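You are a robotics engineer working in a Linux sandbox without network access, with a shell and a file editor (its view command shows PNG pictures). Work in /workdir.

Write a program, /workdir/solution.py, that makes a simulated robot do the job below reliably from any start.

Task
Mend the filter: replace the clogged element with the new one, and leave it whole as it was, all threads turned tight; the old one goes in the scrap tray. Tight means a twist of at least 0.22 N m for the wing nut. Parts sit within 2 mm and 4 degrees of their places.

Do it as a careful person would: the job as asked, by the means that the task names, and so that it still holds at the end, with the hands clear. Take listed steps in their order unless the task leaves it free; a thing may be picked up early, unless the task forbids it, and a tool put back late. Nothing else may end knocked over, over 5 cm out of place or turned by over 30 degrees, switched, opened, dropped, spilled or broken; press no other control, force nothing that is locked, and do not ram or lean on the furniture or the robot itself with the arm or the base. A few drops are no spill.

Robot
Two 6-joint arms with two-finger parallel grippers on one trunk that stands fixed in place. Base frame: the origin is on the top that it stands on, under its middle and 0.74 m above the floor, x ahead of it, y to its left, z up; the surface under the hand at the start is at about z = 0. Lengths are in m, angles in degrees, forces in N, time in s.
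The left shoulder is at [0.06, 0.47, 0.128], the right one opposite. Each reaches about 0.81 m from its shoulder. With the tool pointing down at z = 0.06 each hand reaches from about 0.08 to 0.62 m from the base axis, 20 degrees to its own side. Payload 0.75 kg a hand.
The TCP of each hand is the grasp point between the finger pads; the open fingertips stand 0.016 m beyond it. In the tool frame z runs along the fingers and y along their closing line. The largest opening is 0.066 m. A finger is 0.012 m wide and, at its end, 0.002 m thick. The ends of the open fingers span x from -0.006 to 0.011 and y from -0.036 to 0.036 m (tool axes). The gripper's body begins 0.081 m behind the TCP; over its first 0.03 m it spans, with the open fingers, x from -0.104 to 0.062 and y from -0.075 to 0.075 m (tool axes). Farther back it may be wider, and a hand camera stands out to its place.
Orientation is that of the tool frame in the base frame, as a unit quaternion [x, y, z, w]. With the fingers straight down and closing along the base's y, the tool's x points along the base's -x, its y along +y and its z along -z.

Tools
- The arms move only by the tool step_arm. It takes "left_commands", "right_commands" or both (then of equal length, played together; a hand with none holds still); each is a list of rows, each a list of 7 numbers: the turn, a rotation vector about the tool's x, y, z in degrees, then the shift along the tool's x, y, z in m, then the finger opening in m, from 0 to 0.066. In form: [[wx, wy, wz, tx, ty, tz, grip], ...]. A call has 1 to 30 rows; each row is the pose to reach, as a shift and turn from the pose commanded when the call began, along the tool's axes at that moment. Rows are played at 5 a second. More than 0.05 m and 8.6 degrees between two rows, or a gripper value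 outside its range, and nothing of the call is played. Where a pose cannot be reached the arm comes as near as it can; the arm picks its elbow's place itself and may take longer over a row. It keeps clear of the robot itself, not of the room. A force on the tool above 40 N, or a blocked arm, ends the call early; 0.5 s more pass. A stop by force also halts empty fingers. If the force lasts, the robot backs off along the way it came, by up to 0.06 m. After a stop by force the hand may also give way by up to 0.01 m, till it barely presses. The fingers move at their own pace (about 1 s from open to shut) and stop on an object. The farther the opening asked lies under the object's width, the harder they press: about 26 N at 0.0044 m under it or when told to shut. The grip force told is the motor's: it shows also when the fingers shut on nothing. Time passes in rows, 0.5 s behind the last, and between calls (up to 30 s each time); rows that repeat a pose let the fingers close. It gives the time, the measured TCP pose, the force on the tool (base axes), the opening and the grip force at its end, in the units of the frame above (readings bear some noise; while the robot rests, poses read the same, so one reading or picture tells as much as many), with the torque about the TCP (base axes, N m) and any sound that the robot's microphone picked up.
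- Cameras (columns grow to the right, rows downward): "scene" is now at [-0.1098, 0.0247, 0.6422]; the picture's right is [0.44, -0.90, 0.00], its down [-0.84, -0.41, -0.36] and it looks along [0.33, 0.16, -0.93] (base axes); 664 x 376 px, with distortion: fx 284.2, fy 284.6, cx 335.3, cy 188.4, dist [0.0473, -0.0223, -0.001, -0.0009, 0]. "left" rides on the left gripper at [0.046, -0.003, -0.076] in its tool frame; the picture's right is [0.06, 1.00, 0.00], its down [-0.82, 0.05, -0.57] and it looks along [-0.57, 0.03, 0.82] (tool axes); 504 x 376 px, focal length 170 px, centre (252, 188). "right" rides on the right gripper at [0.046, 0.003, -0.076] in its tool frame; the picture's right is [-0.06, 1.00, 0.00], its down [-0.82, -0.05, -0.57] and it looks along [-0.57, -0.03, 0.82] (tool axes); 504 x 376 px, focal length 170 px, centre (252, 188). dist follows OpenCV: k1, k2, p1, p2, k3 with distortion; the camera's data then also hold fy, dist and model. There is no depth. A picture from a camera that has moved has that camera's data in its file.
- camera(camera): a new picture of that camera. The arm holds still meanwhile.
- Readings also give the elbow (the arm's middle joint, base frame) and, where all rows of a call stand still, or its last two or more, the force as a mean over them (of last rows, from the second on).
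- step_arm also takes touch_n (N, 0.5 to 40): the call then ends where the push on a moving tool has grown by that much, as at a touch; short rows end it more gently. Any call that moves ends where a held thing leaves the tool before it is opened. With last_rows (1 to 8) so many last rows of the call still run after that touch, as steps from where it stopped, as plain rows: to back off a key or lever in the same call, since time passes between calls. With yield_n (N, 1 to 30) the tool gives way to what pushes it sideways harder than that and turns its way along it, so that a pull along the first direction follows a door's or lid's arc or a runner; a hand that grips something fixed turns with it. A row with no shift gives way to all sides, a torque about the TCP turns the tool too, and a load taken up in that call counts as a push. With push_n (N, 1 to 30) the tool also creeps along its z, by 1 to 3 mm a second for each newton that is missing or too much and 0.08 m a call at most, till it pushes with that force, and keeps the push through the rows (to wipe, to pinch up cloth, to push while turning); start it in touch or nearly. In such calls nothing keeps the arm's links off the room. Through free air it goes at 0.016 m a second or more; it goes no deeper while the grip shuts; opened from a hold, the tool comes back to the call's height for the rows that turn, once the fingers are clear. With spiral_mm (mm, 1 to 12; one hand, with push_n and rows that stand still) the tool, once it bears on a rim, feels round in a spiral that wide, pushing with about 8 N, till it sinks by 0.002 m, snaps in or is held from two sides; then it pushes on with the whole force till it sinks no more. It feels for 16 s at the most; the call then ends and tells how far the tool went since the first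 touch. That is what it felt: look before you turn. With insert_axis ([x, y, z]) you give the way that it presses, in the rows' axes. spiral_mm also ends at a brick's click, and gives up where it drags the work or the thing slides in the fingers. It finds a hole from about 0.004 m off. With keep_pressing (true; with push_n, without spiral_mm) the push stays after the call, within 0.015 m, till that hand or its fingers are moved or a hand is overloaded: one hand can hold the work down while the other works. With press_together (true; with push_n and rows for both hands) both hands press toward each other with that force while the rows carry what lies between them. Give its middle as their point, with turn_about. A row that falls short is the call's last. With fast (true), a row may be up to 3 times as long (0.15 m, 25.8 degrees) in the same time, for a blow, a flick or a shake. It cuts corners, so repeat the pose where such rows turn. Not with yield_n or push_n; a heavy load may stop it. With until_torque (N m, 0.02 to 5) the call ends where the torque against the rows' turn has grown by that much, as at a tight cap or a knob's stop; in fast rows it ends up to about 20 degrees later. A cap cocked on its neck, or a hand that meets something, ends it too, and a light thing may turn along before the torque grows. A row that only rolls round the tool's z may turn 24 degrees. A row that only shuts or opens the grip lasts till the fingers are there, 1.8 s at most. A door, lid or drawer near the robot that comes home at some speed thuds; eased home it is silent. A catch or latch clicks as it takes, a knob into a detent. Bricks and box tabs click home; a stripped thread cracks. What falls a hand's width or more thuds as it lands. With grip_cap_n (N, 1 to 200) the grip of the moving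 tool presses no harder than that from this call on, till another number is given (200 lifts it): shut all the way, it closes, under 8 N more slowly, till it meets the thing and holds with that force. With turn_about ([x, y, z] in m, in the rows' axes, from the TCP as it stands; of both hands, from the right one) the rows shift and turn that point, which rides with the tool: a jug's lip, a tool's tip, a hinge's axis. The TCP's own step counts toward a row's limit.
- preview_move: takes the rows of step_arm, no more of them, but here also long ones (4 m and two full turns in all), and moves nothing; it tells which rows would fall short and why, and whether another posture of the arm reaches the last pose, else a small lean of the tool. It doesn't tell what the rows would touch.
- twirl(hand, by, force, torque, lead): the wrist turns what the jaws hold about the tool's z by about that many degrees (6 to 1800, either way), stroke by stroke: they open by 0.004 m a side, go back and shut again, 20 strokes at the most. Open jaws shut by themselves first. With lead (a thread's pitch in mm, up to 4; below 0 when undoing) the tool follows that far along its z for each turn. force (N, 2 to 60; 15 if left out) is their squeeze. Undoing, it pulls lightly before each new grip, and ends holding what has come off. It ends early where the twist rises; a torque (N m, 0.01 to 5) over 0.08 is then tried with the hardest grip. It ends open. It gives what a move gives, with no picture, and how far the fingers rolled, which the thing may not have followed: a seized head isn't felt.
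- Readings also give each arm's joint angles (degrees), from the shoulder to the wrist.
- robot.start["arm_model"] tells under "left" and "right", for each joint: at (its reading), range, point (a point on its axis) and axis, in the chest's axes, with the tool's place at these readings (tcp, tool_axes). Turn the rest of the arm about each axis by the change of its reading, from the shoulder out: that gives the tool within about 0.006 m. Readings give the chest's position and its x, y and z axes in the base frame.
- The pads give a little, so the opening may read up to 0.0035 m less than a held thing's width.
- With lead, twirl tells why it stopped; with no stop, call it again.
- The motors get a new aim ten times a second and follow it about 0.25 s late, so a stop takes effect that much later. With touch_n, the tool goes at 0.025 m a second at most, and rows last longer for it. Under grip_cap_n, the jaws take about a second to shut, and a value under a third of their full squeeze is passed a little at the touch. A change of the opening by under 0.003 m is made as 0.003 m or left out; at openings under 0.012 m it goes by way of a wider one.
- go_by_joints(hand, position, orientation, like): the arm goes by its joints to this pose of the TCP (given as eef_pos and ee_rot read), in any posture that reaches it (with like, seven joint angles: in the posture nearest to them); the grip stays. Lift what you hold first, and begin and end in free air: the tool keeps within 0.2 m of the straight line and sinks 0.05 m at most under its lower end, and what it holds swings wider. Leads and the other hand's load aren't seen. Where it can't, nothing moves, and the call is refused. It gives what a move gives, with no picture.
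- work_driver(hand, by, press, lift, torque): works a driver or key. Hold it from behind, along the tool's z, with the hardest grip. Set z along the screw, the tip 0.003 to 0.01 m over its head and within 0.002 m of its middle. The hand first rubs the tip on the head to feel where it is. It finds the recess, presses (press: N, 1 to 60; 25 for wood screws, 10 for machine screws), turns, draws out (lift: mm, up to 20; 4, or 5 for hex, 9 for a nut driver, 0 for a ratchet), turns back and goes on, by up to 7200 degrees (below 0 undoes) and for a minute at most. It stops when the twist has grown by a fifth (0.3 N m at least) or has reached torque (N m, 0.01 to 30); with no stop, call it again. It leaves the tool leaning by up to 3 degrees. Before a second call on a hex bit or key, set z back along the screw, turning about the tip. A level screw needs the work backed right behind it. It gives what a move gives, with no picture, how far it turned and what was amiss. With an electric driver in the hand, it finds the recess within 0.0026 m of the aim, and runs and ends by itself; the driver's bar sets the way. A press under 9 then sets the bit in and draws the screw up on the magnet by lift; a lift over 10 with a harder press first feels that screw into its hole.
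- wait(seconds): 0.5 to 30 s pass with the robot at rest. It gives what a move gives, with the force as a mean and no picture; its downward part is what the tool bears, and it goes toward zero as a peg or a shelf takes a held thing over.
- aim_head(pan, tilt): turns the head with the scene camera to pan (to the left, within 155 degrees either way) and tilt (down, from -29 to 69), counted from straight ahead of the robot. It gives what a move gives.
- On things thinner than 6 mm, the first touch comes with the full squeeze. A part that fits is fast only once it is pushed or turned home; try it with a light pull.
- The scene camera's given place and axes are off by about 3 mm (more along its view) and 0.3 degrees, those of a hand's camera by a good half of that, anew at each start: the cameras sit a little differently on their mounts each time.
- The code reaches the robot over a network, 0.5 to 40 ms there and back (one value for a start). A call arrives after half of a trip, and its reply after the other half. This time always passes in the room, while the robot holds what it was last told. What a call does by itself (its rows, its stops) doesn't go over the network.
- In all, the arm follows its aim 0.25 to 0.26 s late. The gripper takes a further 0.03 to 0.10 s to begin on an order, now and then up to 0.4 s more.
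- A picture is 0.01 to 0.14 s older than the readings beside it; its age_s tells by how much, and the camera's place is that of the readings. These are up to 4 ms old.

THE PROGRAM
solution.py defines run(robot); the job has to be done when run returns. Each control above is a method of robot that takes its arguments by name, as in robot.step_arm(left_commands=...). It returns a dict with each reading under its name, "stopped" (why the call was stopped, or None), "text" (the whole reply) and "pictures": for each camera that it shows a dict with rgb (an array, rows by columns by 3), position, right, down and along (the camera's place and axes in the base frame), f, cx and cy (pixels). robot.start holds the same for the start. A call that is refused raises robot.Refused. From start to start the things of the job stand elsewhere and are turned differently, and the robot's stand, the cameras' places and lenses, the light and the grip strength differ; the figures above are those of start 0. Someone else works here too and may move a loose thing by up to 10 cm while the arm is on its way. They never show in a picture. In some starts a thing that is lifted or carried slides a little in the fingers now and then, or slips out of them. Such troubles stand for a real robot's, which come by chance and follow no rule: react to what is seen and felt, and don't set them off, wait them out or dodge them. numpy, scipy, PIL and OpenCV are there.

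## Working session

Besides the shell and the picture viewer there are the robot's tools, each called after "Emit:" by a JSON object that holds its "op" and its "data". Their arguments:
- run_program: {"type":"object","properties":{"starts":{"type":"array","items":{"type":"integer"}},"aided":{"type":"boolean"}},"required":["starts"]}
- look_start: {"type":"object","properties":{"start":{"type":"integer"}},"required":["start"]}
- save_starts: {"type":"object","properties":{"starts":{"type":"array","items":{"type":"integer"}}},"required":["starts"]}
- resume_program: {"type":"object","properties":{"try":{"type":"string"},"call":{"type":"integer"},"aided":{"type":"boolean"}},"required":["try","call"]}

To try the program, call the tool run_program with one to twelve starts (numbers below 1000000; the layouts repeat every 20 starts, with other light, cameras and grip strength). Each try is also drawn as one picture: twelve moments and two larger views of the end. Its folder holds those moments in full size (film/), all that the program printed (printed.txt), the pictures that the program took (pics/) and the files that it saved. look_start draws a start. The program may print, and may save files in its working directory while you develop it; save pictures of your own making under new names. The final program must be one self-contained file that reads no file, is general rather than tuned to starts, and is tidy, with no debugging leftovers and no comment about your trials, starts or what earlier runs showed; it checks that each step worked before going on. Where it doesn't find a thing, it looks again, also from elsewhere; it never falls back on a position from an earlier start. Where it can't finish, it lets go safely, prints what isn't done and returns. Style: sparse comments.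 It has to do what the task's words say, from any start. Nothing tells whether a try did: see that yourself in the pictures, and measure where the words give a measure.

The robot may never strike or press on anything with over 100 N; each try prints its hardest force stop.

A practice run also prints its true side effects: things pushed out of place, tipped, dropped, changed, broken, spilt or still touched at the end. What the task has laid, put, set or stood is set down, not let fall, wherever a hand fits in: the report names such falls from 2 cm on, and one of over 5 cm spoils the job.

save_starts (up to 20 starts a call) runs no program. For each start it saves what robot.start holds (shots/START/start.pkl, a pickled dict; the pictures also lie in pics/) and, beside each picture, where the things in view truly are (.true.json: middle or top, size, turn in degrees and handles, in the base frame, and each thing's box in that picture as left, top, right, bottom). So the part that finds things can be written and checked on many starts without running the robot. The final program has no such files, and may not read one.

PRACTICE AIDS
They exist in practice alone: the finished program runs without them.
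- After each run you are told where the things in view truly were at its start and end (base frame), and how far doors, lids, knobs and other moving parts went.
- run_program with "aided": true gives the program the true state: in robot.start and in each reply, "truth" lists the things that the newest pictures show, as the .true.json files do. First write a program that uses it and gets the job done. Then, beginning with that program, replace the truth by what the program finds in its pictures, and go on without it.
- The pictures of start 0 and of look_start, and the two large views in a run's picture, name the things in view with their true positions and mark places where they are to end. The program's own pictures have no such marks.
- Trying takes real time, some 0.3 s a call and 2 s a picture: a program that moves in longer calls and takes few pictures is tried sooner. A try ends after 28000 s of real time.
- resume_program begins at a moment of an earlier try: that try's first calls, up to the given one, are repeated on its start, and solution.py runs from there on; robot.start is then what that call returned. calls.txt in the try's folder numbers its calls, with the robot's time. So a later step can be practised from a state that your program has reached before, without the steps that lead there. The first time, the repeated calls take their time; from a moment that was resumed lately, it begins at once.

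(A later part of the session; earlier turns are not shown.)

```bash
cd /workdir && ls && ls dev && wc -l dev/core.py dev/models.py dev/arm.py dev/job.py && cat dev/core.py
```

```text
__pycache__
dev
last
m0.png
m1.png
m2.png
mk
pics
py
runs
shots
solution.py
start0
truth.txt
v.png
z1.png
arm.py
arm_old.py
basefit.pkl
calb.py
calf.py
calm.py
core.py
core_old.py
devtail.py
e1.py
e2.py
e3.py
e4.py
e5.py
e6.py
e7.py
e8.py
explib.py
fing.pkl
job.py
kin.py
models.py
mont.py
vis.py
  276 dev/core.py
  171 dev/models.py
  242 dev/arm.py
  447 dev/job.py
 1136 total
"""Replaces the filter's clogged element with the new one."""
import functools
import itertools

import cv2
import numpy as np
from scipy.optimize import least_squares
from scipy.spatial.transform import Rotation as Rot

MM = 0.001
UP = np.array([0.0, 0.0, 1.0])


class Trouble(Exception):
    pass


# Poses are 4 x 4 matrices; small motions are [x, y, z in m, rotation vector in degrees].

def frame(position=(0, 0, 0), axes=None):
    T = np.eye(4)
    T[:3, 3] = position
    if axes is not None:
        T[:3, :3] = axes
    return T


def inv(T):
    return frame(-T[:3, :3].T @ T[:3, 3], T[:3, :3].T)


def carry(T, points):
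    return np.asarray(points) @ T[:3, :3].T + T[:3, 3]


def turn(degrees):
    return Rot.from_rotvec(np.radians(degrees)).as_matrix()


def turn_of(axes):
    return np.degrees(Rot.from_matrix(axes).as_rotvec())


def twist(x):
    return frame(x[:3], turn(x[3:]))


def untwist(T):
    return np.r_[T[:3, 3], turn_of(T[:3, :3])]


def moved(T, shift):
    return frame(shift) @ T


def gap(a, b):
    """The shift and turn, in base axes, from pose a to pose b."""
    return np.r_[b[:3, 3] - a[:3, 3], turn_of(b[:3, :3] @ a[:3, :3].T)]


def upright(position, yaw=0.0):
    return frame(position, turn([0, 0, yaw]))


def heading(v):
    return float(np.degrees(np.arctan2(v[1], v[0])))


def wrapped(degrees, period=360):
    return (degrees + period / 2) % period - period / 2


def unit(v):
    return v / np.maximum(np.linalg.norm(v, axis=-1, keepdims=True), 1e-12)


def norm(v):
    return float(np.linalg.norm(v))


def spread(x, y, z, *degrees):
    return np.array([x * MM, y * MM, z * MM, *degrees])


# Pictures

ANY, BLUE, DARK, BRASS, RED = range(5)
TINTS = np.array([[0, 0, 0], [0, 1, 0], [-1, 0, 0], [0, -1, -1], [0, 0, 1]], np.float32)


class Picture:
    """An undistorted picture, balanced so that the bench is a neutral grey of about 1."""

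    def __init__(self, data):
        rgb = np.ascontiguousarray(data["rgb"]).astype(np.float32)
        self.f = np.array([data["f"], data.get("fy", data["f"])])
        self.centre = np.array([data["cx"], data["cy"]]) - 0.5
        if "dist" in data:
            K = np.array([[self.f[0], 0, self.centre[0]], [0, self.f[1], self.centre[1]], [0, 0, 1]])
            rgb = cv2.undistort(rgb, K, np.array(data["dist"], float))
        axes = np.column_stack([data["right"], data["down"], data["along"]])
        self.camera = frame(data["position"], Rot.from_matrix(axes).as_matrix())
        sample = rgb[::4, ::4].reshape(-1, 3)
        light = sample.mean(1)
        rgb /= np.median(sample[light > np.percentile(light, 55)], axis=0).astype(np.float32)
        r, g, b = np.moveaxis(cv2.GaussianBlur(rgb, (0, 0), 0.7), 2, 0)
        self.light = (r + g + b) / 3
        self.layers = np.dstack([self.light, b - r, r - g])
        self.size = np.array(self.light.shape[::-1])
        self.clear = np.pad(np.ones_like(self.light[3:-3, 3:-3]), 3)
        self.data = data  # DEV

    def pixels(self, points):
        return self.centre + self.f * points[..., :2] / np.maximum(points[..., 2:], 1e-3)

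    def project(self, points):
        return self.pixels(carry(inv(self.camera), points))

    def sample(self, image, uv):
        flat = np.clip(uv, -9999, 9999).astype(np.float32).reshape(-1, uv.shape[-2], 2)
        got = cv2.remap(image, flat, None, cv2.INTER_LINEAR, borderMode=cv2.BORDER_REPLICATE)
        return got.reshape(uv.shape[:-1] + image.shape[2:])

    def patch(self, uv):
        """A mask of the convex hull of some pixels."""
        mask = np.zeros(self.light.shape, np.uint8)
        return cv2.fillConvexPoly(mask, cv2.convexHull(np.round(np.clip(uv, -3000, 3000)).astype(np.int32)), 1) > 0

    def colours(self):
        """For each kind, the pixels that have its colour."""
        blue, brass, red = (self.layers @ TINTS[kind] / (self.light + 0.15) for kind in (BLUE, BRASS, RED))
        plain = (np.abs(blue) < 0.25) & (np.abs(red) < 0.2)
        return [plain & (self.light > 0.4), blue > 0.45, self.light < 0.5,
                (brass > 0.2) & (brass > red), (red > 0.45) & (red > 2.5 * brass)]

    def slopes(self):
        smooth = cv2.GaussianBlur(self.layers, (0, 0), 0.6)
        slope = cv2.Sobel(smooth, -1, 1, 0) + 1j * cv2.Sobel(smooth, -1, 0, 1)
        return slope / (8 * (smooth[..., :1] + 0.25))

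    def fields(self):
        """For each kind, the outward direction of such an edge at each pixel; for ANY with its angle doubled."""
        doubled = (self.slopes ** 2).sum(2)
        fields = [doubled / (np.abs(doubled) + 0.012 ** 2)]
        fields += [v / (np.abs(v) + 0.025) for v in (-self.slopes @ tint for tint in TINTS[1:])]
        return [np.dstack([v.real, v.imag]).astype(np.float32) * self.clear[..., None] for v in fields]


# Edge models: each row is a point, its outward direction, the direction along the edge and the kind inside it.

def edges(points, outward, along, kind):
    n = len(points)
    return np.column_stack([points, np.broadcast_to(outward, (n, 3)), np.broadcast_to(along, (n, 3)), np.full(n, kind)])


def ring(radius, z, count, kind=ANY, centre=(0, 0), sign=1):
    a = (np.arange(count) + 0.5) * 2 * np.pi / count
    out = np.column_stack([np.cos(a), np.sin(a), 0 * a])
    return edges(radius * out + [*centre, z], sign * out, np.cross(UP, out), kind)


def line(a, b, outward, count, kind=ANY):
    a, b = np.array(a, float), np.array(b, float)
    return edges(a + np.outer((np.arange(count) + 0.5) / count, b - a), outward, unit(b - a), kind)


def placed(curve, T):
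    return np.hstack([carry(T, curve[:, :3]), curve[:, 3:6] @ T[:3, :3].T, curve[:, 6:9] @ T[:3, :3].T, curve[:, 9:]])


def facing(curve, eye):
    return np.einsum("ij,ij->i", eye - curve[:, :3], curve[:, 3:6]) > 0


def behind_can(points, eye, radius, low, high):
    """Which points an upright cylinder at the origin hides from the eye."""
    d = eye - points
    dz = np.where(np.abs(d[:, 2]) < 1e-9, 1e-9, d[:, 2])
    t0, t1 = np.sort([(low - points[:, 2]) / dz, (high - points[:, 2]) / dz], axis=0)
    t0, t1 = np.maximum(t0, 0), np.minimum(t1, 1)
    t = np.clip(-np.einsum("ij,ij->i", points[:, :2], d[:, :2]) / np.maximum((d[:, :2] ** 2).sum(1), 1e-12), t0, t1)
    return (t1 > t0) & (np.linalg.norm(points[:, :2] + t[:, None] * d[:, :2], axis=1) < radius)


def behind_box(points, eye, low, high):
    d = eye - points
    d = np.where(np.abs(d) < 1e-9, 1e-9, d)
    t = np.sort([(np.array(low) - points) / d, (np.array(high) - points) / d], axis=0)
    return np.minimum(t[1].min(1), 1) > np.maximum(t[0].max(1), 0)


def project_edges(pic, curve, T):
    curve = placed(curve, T)
    points = curve[:, :3]
    uv = pic.pixels(points)
    normal = unit(pic.pixels(points + 1e-4 * curve[:, 6:9]) - uv)[:, ::-1] * [1, -1]
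    out = pic.pixels(points + 1e-4 * curve[:, 3:6]) - uv
    return points, uv, normal * np.where((normal * out).sum(1) < 0, -1, 1)[:, None]


def seek_edges(pic, uv, normal, kind, reach):
    """For each point, the offset along its normal of the best edge nearby, and that edge's contrast."""
    s = np.arange(-np.ceil(2 * reach) - 2, np.ceil(2 * reach) + 2.01, 0.5)
    profile = pic.sample(pic.layers, uv[:, None] + s[None, :, None] * normal[:, None])
    step = profile[:, :-4] - profile[:, 4:]
    strength = np.where(kind[:, None] == ANY, np.linalg.norm(step, axis=2), np.maximum((step * TINTS[kind, None]).sum(2), 0))
    a, b, c = strength[:, :-2], strength[:, 1:-1], strength[:, 2:]
    s = s[3:-3]
    contrast = b / (0.25 + (profile[:, 1:-5, 0] + profile[:, 5:-1, 0]) / 2)
    score = np.where((b >= a) & (b > c), contrast / (contrast + 0.1) * np.exp(-0.5 * (s / reach) ** 2), 0)
    i, k = np.arange(len(uv)), score.argmax(1)
    fine = 0.25 * (a - c)[i, k] / np.minimum((a - 2 * b + c)[i, k], -1e-9)
    return s[k] + np.clip(fine, -0.25, 0.25), np.where(score[i, k] > 0, contrast[i, k], 0)


class Fit:
    """A model's pose, refined against a picture's edges.

    The model moves in the pivot frame, where deviation is the prior's about the guess.
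    share is the part of its visible edge that the picture confirms.
    """

    def __init__(self, pic, model, guess, deviation, pivot=None, start=None, reaches=(3, 2.5, 2, 1.5, 1.2, 1, 1)):
        pivot = guess if pivot is None else pivot
        local = inv(pivot) @ guess
        x = np.zeros(6) if start is None else untwist(inv(pivot) @ start @ inv(local))
        base = inv(pic.camera) @ pivot
        prior = np.diag(1 / deviation ** 2)
        self.pose, self.share = guess, 0.0
        for reach in reaches:
            centre = base @ twist(x)
            curve = model(inv(centre @ local)[:3, 3])
            points, uv, normal = project_edges(pic, curve, centre @ local)
            seen = (pic.sample(pic.clear, uv) > 0.99) & (points[:, 2] > 0.01)
            if seen.sum() < max(12, 0.3 * len(curve)):
                return
            curve, points, uv, normal = curve[seen], points[seen], uv[seen], normal[seen]
            offset, contrast = seek_edges(pic, uv, normal, curve[:, 9].astype(int), reach)
            pull = normal * pic.f / points[:, 2:]
            pull = np.column_stack([pull, -(pull * points[:, :2]).sum(1) / points[:, 2]])
            J = np.hstack([pull @ base[:3, :3], np.radians(np.cross(points - centre[:3, 3], pull) @ base[:3, :3])])
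            trust = np.clip((contrast - 0.025) / 0.08, 0, 1)
            dx = np.zeros(6)
            for _ in range(5):
                w = 2 * trust / (1 + ((offset - J @ dx) / (0.45 * reach)) ** 2) ** 2
                information = J.T @ (w[:, None] * J) + prior
                dx = np.linalg.solve(information, J.T @ (w * offset) - prior @ x)
            x = x + dx
        self.pose = pivot @ twist(x) @ local
        self.share = float(np.mean(trust * (np.abs(offset - J @ dx) < 0.9)))
        self.covariance = np.linalg.inv(information)
        self.uv = uv
        self.curve, self.normal, self.offset, self.w, self.pic, self.x, self.J, self.dx, self.prior = curve, normal, offset, w, pic, x, J, dx, prior  # DEV


def best_shift(pic, model, pose, reach, axes=np.eye(3)[:2]):
    """Slides a model along two axes till its edges lie best on the picture's. Returns the score and the pose."""
    T = inv(pic.camera) @ pose
    curve = model(inv(T)[:3, 3])
    points, _, normal = project_edges(pic, curve, T)
    if points[:, 2].min() < 0.02:
        return 0.0, pose
    steps = np.linspace(-reach, reach, 2 * min(int(reach * pic.f[0] / points[:, 2].mean() / 1.3) + 1, 40) + 1)
    shifts = np.stack(np.meshgrid(steps, steps), -1).reshape(-1, 2) @ axes
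    uv = pic.pixels(points + (shifts @ pic.camera[:3, :3])[:, None])
    score = 0
    for kind in np.unique(curve[:, 9]).astype(int):
        chosen = curve[:, 9] == kind
        x, y = normal[chosen].T
        wanted = np.column_stack([x * x - y * y, 2 * x * y] if kind == ANY else [x, y])
        score = score + (pic.sample(pic.fields[kind], uv[:, chosen]) * wanted).sum((1, 2))
    score = score / np.maximum(pic.sample(pic.clear, uv).sum(1), 0.7 * len(curve))
    return float(score.max()), moved(pose, shifts[score.argmax()])
```

```bash
cd /workdir && cat dev/models.py
```

```text
def can_sides(eye, radius, low, high, kind, count):
    distance = norm(eye[:2])
    if distance < 1.05 * radius:
        return np.zeros((0, 10))
    length = (high - low) * distance / norm(eye - [0, 0, (low + high) / 2])
    angles = np.arctan2(eye[1], eye[0]) + np.array([1, -1]) * np.arccos(radius / distance)
    return np.vstack([line(radius * out + low * UP, radius * out + high * UP, out, int(count * length / radius / 6) + 1, kind)
                      for out in np.column_stack([np.cos(angles), np.sin(angles), 0 * angles])])


def can_outline(eye, radius, low, high, kind, count):
    """The outline of an upright cylinder as the eye sees it."""
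    rim = ring(radius, 0, count, kind)
    front = facing(rim, eye)
    rims = [(rim + [0, 0, z, 0, 0, up, 0, 0, 0, 0])[front != ((eye[2] - z) * up > 0)] for z, up in ((low, -1), (high, 1))]
    return np.vstack(rims + [can_sides(eye, radius, low, high, kind, count)])


def box_outline(eye, low, high, kind, spacing):
    pieces, corners, axes = [], np.array([low, high]), np.eye(3)
    for k, i, j in itertools.product(range(3), (0, 1), (0, 1)):
        a, b = (k + 1) % 3, (k + 2) % 3
        start = axes[a] * corners[i] + axes[b] * corners[j] + axes[k] * corners[0]
        first, second = axes[a] * (2 * i - 1), axes[b] * (2 * j - 1)
        if ((eye - start) @ first > 0) != ((eye - start) @ second > 0):
            length = high[k] - low[k]
            pieces.append(line(start, start + axes[k] * length, first + second, int(length / spacing) + 1, kind))
    return np.vstack(pieces)


def rounded(curve, eye, radius):
    side = unit(np.cross(curve[:, 6:9], eye - curve[:, :3]))
    side *= np.sign((side * curve[:, 3:6]).sum(1))[:, None]
    return np.hstack([curve[:, :3] + radius * side, side, curve[:, 6:]])


def beyond(curve, eye):
    return curve[:, :3] + 0.1 * unit(curve[:, :3] - eye)


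def hole_edge(eye, radius, low, high, kind):
    """The mouth of a bore, on whichever end the eye sees."""
    if low < eye[2] < high:
        return np.zeros((0, 10))
    return ring(radius, high if eye[2] > high else low, 14, kind)


def round_box(half_x, half_y, corner, kind):
    quarters = []
    for k, (a, b) in enumerate([(half_x, half_y), (half_y, half_x)] * 2):
        quarter = [line([a, corner - b, 0], [a, b - corner, 0], [1, 0, 0], 14, kind), ring(corner, 0, 12, kind, (a - corner, b - corner))[:3]]
        quarters.append(placed(np.vstack(quarter), upright([0, 0, 0], 90 * k)))
    return np.vstack(quarters)


PLATE = round_box(46.1 * MM, 55.8 * MM, 6.1 * MM, BLUE)
TRAY_RIM = round_box(55 * MM, 70 * MM, 8 * MM, RED)
SCREWS_AND_GASKET = np.vstack([ring(4.7 * MM, 6.6 * MM, 8, BLUE, (i * 37.85 * MM, j * 47.85 * MM), -1) for i in (1, -1) for j in (1, -1)]
                              + [ring(29.7 * MM, 25 * MM, 40, BLUE, sign=-1)])


def base_edges(eye):
    plate = PLATE.copy()
    plate[:, 2] = np.where(facing(plate, eye), 0, 5.4 * MM)
    curve = np.vstack([plate, SCREWS_AND_GASKET])
    points = curve[:, :3]
    block = behind_box(points, eye, [-0.036, -0.036, 0], [0.036, 0.036, 0.024])
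    ports = behind_box(points, eye, [-0.009, -0.056, 0.008], [0.009, 0.056, 0.025])
    return curve[~(block | ports | behind_can(points, eye, 0.025, 0.03, 0.035))]


def tray_edges(eye):
    rim = TRAY_RIM.copy()
    rim[:, 2] = np.where(facing(rim, eye), 0, 0.03)
    return rim


def nut_edges(eye, G=(8.72, 0, 10.75, 4.44, 9.8, 9.3, 18.56, 1.13, 1.5, 18.1, 1.1)):
    r, z0, z1, hole, zh, x0, x1, y, w0, w1, rr = np.array(G) * MM
    wings = [(np.array([x0, -y, w0]), np.array([x1, y, w1])), (np.array([-x1, -y, w0]), np.array([-x0, y, w1]))]
    hub = np.vstack([can_outline(eye, r, z0, z1, BRASS, 28), hole_edge(eye, hole, z0, zh, DARK)])
    pieces = []
    for low, high in wings:
        hub = hub[~behind_box(np.where(hub[:, 9:] == BRASS, beyond(hub, eye), hub[:, :3]), eye, low - 1.6 * rr, high + 1.6 * rr)]
        wing = rounded(box_outline(eye, low, high, BRASS, 1.7 * MM), eye, rr)
        pieces.append(wing[~behind_can(beyond(wing, eye), eye, r + 0.6 * MM, z0, z1)])
    return np.vstack([hub, *pieces])


def collar_edges(eye, G=(16.6, 0, 10.1, 6.54, 9.6)):
    r, z0, z1, hole, zh = np.array(G) * MM
    return np.vstack([can_outline(eye, r, z0, z1, BRASS, 44), hole_edge(eye, hole, z0, zh, ANY)])


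def element_edges(eye, kind, G=(20.55, 0, 1.5, 55.3, 56, 6.7, 55.8, 20.1, 20.5)):
    r, z0, z1, z2, z3, hole, zh, pleats, rb = np.array(G) * MM
    curve = np.vstack([can_outline(eye, rb, z0, z1, ANY, 40), can_outline(eye, r, z2, z3, ANY, 40), can_sides(eye, pleats, z1, z2, kind, 40)])
    hidden = [behind_can(curve[:, :3], eye, radius - 0.5 * MM, low, high) for radius, low, high in ((rb, z0, z1), (pleats, z1, z2), (r, z2, z3))]
    return np.vstack([curve[~np.any(hidden, axis=0)], hole_edge(eye, hole, z0, zh, DARK)])


def cover_edges(eye, G=(26.65, 0.9, 75.3, 1.0, 5.67, 77.6)):
    r, z0, z1, rr, hole, top = np.array(G) * MM
    return np.vstack([rounded(can_outline(eye, r, z0, z1, ANY, 56), eye, rr), hole_edge(eye, hole, -np.inf, top, DARK)])


def finger_edges(opening):
    front, back, heel, nail, bend, knuckle = np.array(
        [[6.3, 0.2, 16.1], [-1.9, 0.0, 15.75], [-26.2, 6.7, -51.3], [7.4, 2.0, 17.1], [18.8, 24.7, -37.7], [24.25, 0, -43.96]]
    ) * MM + [0, opening / 2, 0]
    one = np.vstack([
        line(0.85 * front + 0.15 * back, 0.15 * front + 0.85 * back, [0, -1, 0], 5, DARK),
        line(0.97 * back + 0.03 * heel, 0.1 * back + 0.9 * heel, [0, -1, 0], 24, DARK),
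        line(0.96 * nail + 0.04 * bend, 0.15 * nail + 0.85 * bend, [1, 0, 0.5], 24, DARK),
        line(knuckle + [0, 0.019, 0], knuckle + [0, 0.025, 0], [1, 0, 1], 8, DARK),
    ])
    return np.vstack([one, placed(one, np.diag([1.0, -1, 1, 1]))])


def finger_mask(pic, tool, opening):
    outline = np.array([[7.5, -1, 17.5], [-3, -1, 17], [-28, 5.5, -51], [-45, 6, -80], [10, 45, -70], [27, 45, -44],
                        [25, 20, -43], [19.5, 24, -36], [8.5, 2.5, 18]]) * MM + [0, opening / 2, 0]
    mask = np.zeros(pic.light.shape, np.uint8)
    for side in (1, -1):
        uv = pic.project(carry(tool, outline * [1, side, 1]))
        cv2.fillPoly(mask, [np.round(np.clip(uv, -3000, 3000)).astype(np.int32)], 1)
    return cv2.dilate(mask, np.ones((3, 3), np.uint8)) > 0


class Thing:
    """Something that the cameras can find. Its frame is at the middle of its foot."""

    def __init__(self, name, radius, height, model, colour, coloured, yaws=(0,)):
        self.name, self.radius, self.height = name, radius, height
        self.model, self.colour, self.coloured, self.yaws = model, colour, coloured, yaws
        self.pose = None

    @property
    def middle(self):
        return carry(self.pose, [0, 0, self.height / 2])

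    def looks_right(self, pic, fit):
        inside = pic.patch(fit.uv) & (pic.clear > 0)
        return inside.any() and pic.colours[self.colour][inside].mean() >= self.coloured

    def search(self, pic, places, reach, attitudes=None):
        """The best fit on the bench within reach of any of these places, or None."""
        attitudes = attitudes or [upright([0, 0, 0], yaw) for yaw in self.yaws]
        corners = np.array(list(itertools.product((-1, 1), (-1, 1), (0, 1)))) * [reach, reach, self.height]
        guesses = []
        for place in places:
            if (pic.colours[self.colour] & pic.patch(pic.project(corners + place)) & (pic.clear > 0)).sum() >= 6:
                guesses += [best_shift(pic, self.model, moved(attitude, place), reach) for attitude in attitudes]
        guesses.sort(key=lambda guess: -guess[0])
        found = []
        for score, pose in guesses[:6]:
            if score > 0.15:
                free_yaw = 10 if len(self.yaws) > 1 or pose[2, 2] ** 2 < 0.5 else 0.01
                fit = Fit(pic, self.model, pose, spread(6, 6, 1.5, 0.4, 0.4, free_yaw), frame(carry(pose, [0, 0, self.height / 2])))
                if fit.share > 0.3 and self.looks_right(pic, fit):
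                    fit.score = best_shift(pic, self.model, fit.pose, 0)[0]
                    found.append(fit)
        return max(found, key=lambda fit: fit.score, default=None)


def places_around(centre, radius, reach):
    """Places whose squares of this reach cover a disc."""
    steps = np.arange(-np.ceil(radius / reach / 2), np.ceil(radius / reach / 2) + 1) * 2 * reach
    return [np.array([centre[0] + x, centre[1] + y, 0]) for x in steps for y in steps if np.hypot(x, y) < radius + reach]
```

```bash
cd /workdir && cat dev/arm.py
```

```text
# Arms

OPEN = 0.066
HIGH = 0.21
ROLL_LIMIT = 168
JOINTS = [0, 1, 3, 4, 5, 6]
HAND_POINTS = np.array([[2, 36, 16], [0, 42, 0], [-18, 48, -25], [16, 54, -25], [-28, 45, -51], [25, 58, -44], [25, 78, -50],
                        [-30, 78, -55], [70, 22, -62], [45, 22, -62], [62, 75, -81], [62, 25, -81], [-20, 75, -81],
                        [-62, 75, -81], [-104, 75, -81], [-104, 38, -81], [-104, 0, -81], [-62, 30, -81]]) * MM
HAND_POINTS = np.vstack([HAND_POINTS, HAND_POINTS * [1, -1, 1]])


def pointing_down(position, yaw, pitch=0.0):
    """A tool pose; with pitch the fingers lean toward the yaw's direction."""
    return frame(position, turn([0, 0, yaw]) @ turn([0, -pitch, 0]) @ np.diag([-1.0, 1.0, -1.0]))


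def yaw_of(tool):
    return heading(tool[:, 1]) - 90


def at_height(pose, z):
    return moved(pose, (z - pose[2, 3]) * UP)


class Arm:
    """One arm. Its poses are true ones: the joints' zero errors and their friction are allowed for."""

    def __init__(self, robot, side):
        self.robot, self.side = robot, side
        start = robot.start
        model = start["arm_model"][side]
        chest = frame(start["chest position"], np.array(start["chest axes"]).T)
        self.home_angles = np.array(model["at"])[JOINTS]
        self.limits = np.array(model["range"])[JOINTS]
        self.pivots = carry(chest, np.array(model["point"])[JOINTS])
        self.axes = unit(np.array(model["axis"])[JOINTS] @ chest[:3, :3].T)
        self.home_pose = chest @ frame(model["tcp"], Rot.from_matrix(np.array(model["tool_axes"]).T).as_matrix())
        self.shoulder = self.pivots[1]
        self.errors = np.zeros(6)
        # How far each joint's command must lead it to move it backward and forward.
        self.lag = np.array([[-0.3, -1.3, -0.9, -0.1, -0.15, -0.3], [0.3, -0.55, -0.05, 0.1, 0.1, 0.3]])
        self.grip = OPEN
        self.read(start)
        self.command = self.forward(self.angles)[0]

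    def read(self, reply):
        side = self.side
        pose = frame(reply[side + "_eef_pos"], Rot.from_quat(reply[side + "_ee_rot"]).as_matrix())
        self.angles = self.solve(pose, np.array(reply[side + "_joint angles"])[JOINTS])[0]
        self.opening = reply[side + "_gripper_width"]
        self.torque = np.array(reply[side + "_ft_torque"])
        self.reply = reply

    @property
    def pose(self):
        return self.forward(self.angles + self.errors)[0]

    def forward(self, angles):
        T, axes, pivots = np.eye(4), [], []
        for R, axis, pivot in zip(turn(self.axes * (angles - self.home_angles)[:, None]), self.axes, self.pivots):
            axes.append(T[:3, :3] @ axis)
            pivots.append(carry(T, pivot))
            T = T @ frame(pivot - R @ pivot, R)
        T = T @ self.home_pose
        return T, np.hstack([np.radians(np.cross(axes, T[:3, 3] - pivots)), axes]).T

    def solve(self, pose, angles):
        scale = np.array([300, 300, 300, 1, 1, 1])
        for _ in range(20):
            T, J = self.forward(angles)
            miss, J = gap(T, pose) * scale, J * scale[:, None]
            if norm(miss) < 0.005:
                return angles, True
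            step = np.linalg.solve(J.T @ J + 0.002 * np.eye(6), J.T @ miss)
            angles = angles + step * min(1, 30 / np.abs(step).max())
        return angles, False

    def posture(self, pose):
        """The joint readings, elbow up and wrist unflipped, at which the tool has this pose; None if there are none."""
        wrist = carry(pose, [0, 0, -0.2]) - self.shoulder
        if norm(wrist) > 0.66:
            return None
        bearing = heading(wrist)
        angles, found = self.solve(pose, np.array([bearing, 10, 90, 0, 80, wrapped(bearing - yaw_of(pose))]))
        angles = angles - self.errors
        angles[5] = wrapped(angles[5])
        fits = np.all((angles > self.limits[:, 0] + 2) & (angles < self.limits[:, 1] - 2))
        return angles if found and fits and angles[2] > 24 and abs(angles[3]) < 80 and angles[4] > 12 else None

    def ceiling(self, pose):
        """This pose at the greatest travelling height that the arm reaches, or None."""
        for z in np.arange(HIGH, 0.135, -0.012):
            if self.posture(at_height(pose, z)) is not None:
                return at_height(pose, z)
        return None

    def jump(self, command):
        """Commands a pose outright, through free air."""
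        self.read(self.robot.go_by_joints(
            hand=self.side, position=command[:3, 3].tolist(), orientation=Rot.from_matrix(command[:3, :3]).as_quat().tolist(),
            like=np.insert(self.posture(command), 2, 0).tolist()))
        self.command = command

    def play(self, poses, **options):
        """Commands these poses one after another. Returns why the arm stopped early, if it did."""
        for first in range(0, len(poses), 30):
            part = poses[first:first + 30]
            rows = [np.r_[x[3:], x[:3], self.grip].tolist() for x in (untwist(inv(self.command) @ T) for T in part)]
            way = [self.command] + part
            self.read(self.robot.step_arm(**{self.side + "_commands": rows}, **options))
            self.command = part[-1]
            if self.reply["stopped"]:
                here = self.forward(self.angles)[0]
                fine = [a @ twist(untwist(inv(a) @ b) * t) for a, b in zip(way, way[1:]) for t in np.linspace(0, 1, 21)]
                self.command = min(fine, key=lambda T: norm(gap(T, here) / spread(1, 1, 1, 1, 1, 1)))
                return self.reply["stopped"]
        return None

    def follow(self, way, hold=1, free=True, **options):
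        """Goes along a list of joint readings. In free air it also learns the joints' lag."""
        way = np.array([self.angles, *way])
        lead, aims = self.solve(self.command, self.angles)[0] - self.angles, []
        for before, after in zip(way, way[1:]):
            lead = np.clip(lead + 12 * (after - before), *self.lag)
            aims.append(after + lead)
        poses = [self.forward(aim)[0] for aim in aims]
        stopped = self.play(poses + poses[-1:] * hold, **options)
        if free and not stopped:
            went = self.angles - way[max(0, len(way) - 5)]
            short = np.clip(way[-1] - self.angles, -0.4, 0.4)
            pulled = np.array([(lead == self.lag[0]) & (went < -0.15), (lead == self.lag[1]) & (went > 0.15)])
            self.lag = np.sort(self.lag + short * (0.4 * pulled + 0.35 * pulled.any(0)), axis=0)
        return stopped

    def glide(self, *poses, step=0.028, **options):
        """Goes through poses in straight lines, starting and ending softly."""
        start, angles, legs = self.pose, self.angles, []
        for pose in poses:
            end = self.posture(pose)
            if end is None:
                raise Trouble(f"the {self.side} arm can't reach {pose[:3, 3].round(2)}")
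            swing, roll = (end - angles)[[0, 5]]
            spin = swing - roll + wrapped(yaw_of(pose) - yaw_of(start) - swing + roll)
            miss = gap(start, frame(pose[:3, 3], turn([0, 0, -spin]) @ pose[:3, :3]))
            legs.append((start, miss, spin, max(norm(miss[:3]) / step, np.hypot(spin, norm(miss[3:])) / 7, 0.01)))
            start, angles = pose, end
        marks = np.cumsum([0] + [leg[3] for leg in legs])
        count = int(np.ceil(marks[-1])) + 2
        speeds = np.minimum(np.minimum(np.arange(count) + 1, count - np.arange(count)), 3)
        speeds = np.insert(speeds, count // 2, speeds.max())
        way, angles = [], self.angles + self.errors
        for t in np.interp(np.cumsum(speeds) / speeds.sum() * marks[-1], marks, np.arange(len(marks))):
            k = min(int(t), len(legs) - 1)
            (start, miss, spin, _), t = legs[k], t - k
            pose = frame(start[:3, 3] + t * miss[:3], turn([0, 0, t * spin]) @ turn(t * miss[3:]) @ start[:3, :3])
            angles = self.solve(pose, angles)[0]
            way.append(angles - self.errors)
        return self.follow(way, **options)

    def travel(self, pose):
        """Goes up, across and down to a pose."""
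        here, way = self.pose, [pose]
        if norm(gap(here, pose)[:2]) > 0.03 or abs(wrapped(yaw_of(pose) - yaw_of(here))) > 25:
            ends = [T if T[2, 3] > HIGH else self.ceiling(T) for T in (here, pose)]
            if any(T is None for T in ends):
                raise Trouble(f"the {self.side} arm has no way to {pose[:3, 3].round(2)}")
            way = ends + way
        if self.glide(*way) or norm(gap(self.pose, pose)[:3]) > 0.012:
            raise Trouble(f"the {self.side} arm was held up on its way")

    def settle(self, pose, point=(0, 0, 0), within=1.3 * MM):
        """Brings a point of the tool over its place, the last millimetres with the wrist, which has little friction."""
        for _ in range(5):
            T, J = self.forward(self.angles + self.errors)
            miss = carry(pose, point) - carry(T, point)
            if norm(miss) > 4 * MM or norm(gap(T, pose)[3:]) > 1.5:
                self.glide(pose)
            elif norm(miss[:2]) > within:
                lever = J[:2, 3:5] + np.radians(np.cross(J[3:, 3:5].T, T[:3, :3] @ point)).T[:2]
                step, aim = np.linalg.solve(lever, miss[:2]), self.solve(self.command, self.angles)[0]
                lead = np.sign(step) * np.maximum(np.sign(step) * (aim - self.angles)[3:5], 0.13)
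                aim[3:5] = np.where(np.abs(step) > 0.06, self.angles[3:5] + 0.9 * step + lead, aim[3:5])
                self.play([self.forward(aim)[0]] * 3)
            else:
                return

    def roll(self, degrees, rise=0.0, speed=22.5, **options):
        """Turns the last joint while the tool rises or sinks."""
        marks = np.cumsum([min(speed, step) for step in (4, 7.5)] + [speed] * int(abs(degrees) / speed))
        shares = np.r_[marks[marks < abs(degrees)] / max(abs(degrees), 1e-6), 1]
        lift = self.solve(moved(self.pose, rise * UP), self.angles + self.errors)[0] - self.errors - self.angles
        way = [self.angles + min(1, (k + 1) / 2) * lift + [0, 0, 0, 0, 0, share * degrees] for k, share in enumerate(shares)]
        return self.follow(way, hold=0, free=False, **options)

        self.grip = min(opening, OPEN)
        self.play([self.command])


class Hand(Arm):
    """An arm with its camera and its load."""

    def __init__(self, robot, side):
        self.load = None
        super().__init__(robot, side)
        self.given_mount = inv(self.command) @ Picture(robot.start["pictures"][side]).camera
        self.mount = self.given_mount
        self.calibrated = False
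        self.yaw = 90 if side == "right" else -90
        self.rest = pointing_down([self.shoulder[0] + 0.22, self.shoulder[1], 0.3], 0)

    def play(self, poses, **options):
        stopped = super().play(poses, **options)
        if self.load and self.opening < self.load.width - 5 * MM:
            name, self.load = self.load.name, None
            raise Trouble(f"the {name} slipped out of the fingers")
        return stopped

    def look(self):
        pic = Picture(self.robot.camera(camera=self.side)["pictures"][self.side])
        self.angles = pic.angles = self.solve(pic.camera @ inv(self.given_mount), self.angles)[0]
        self.place(pic)
        pic.clear[finger_mask(pic, pic.tool, self.opening)] = 0
        return pic

    def place(self, pic):
        pic.tool = self.forward(pic.angles + self.errors)[0]
        pic.camera = pic.tool @ self.mount

    def find_mount(self):
        """Finds how the camera truly sits, from the open fingers in its picture."""
        pic = Picture(self.robot.camera(camera=self.side)["pictures"][self.side])
        pic.camera = np.eye(4)
        fit = Fit(pic, lambda eye: finger_edges(self.opening), inv(self.given_mount), spread(1.5, 1.5, 1.5, 0.2, 0.2, 0.2),
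                  pivot=np.eye(4), reaches=(8, 6, 4, 3, 2, 1.5, 1, 1))
        print("mount", fit.share, untwist(inv(self.given_mount) @ inv(fit.pose)) * K)  # DEV
        if fit.share > 0.55:
            self.mount = inv(fit.pose)
        return fit.share > 0.55
```

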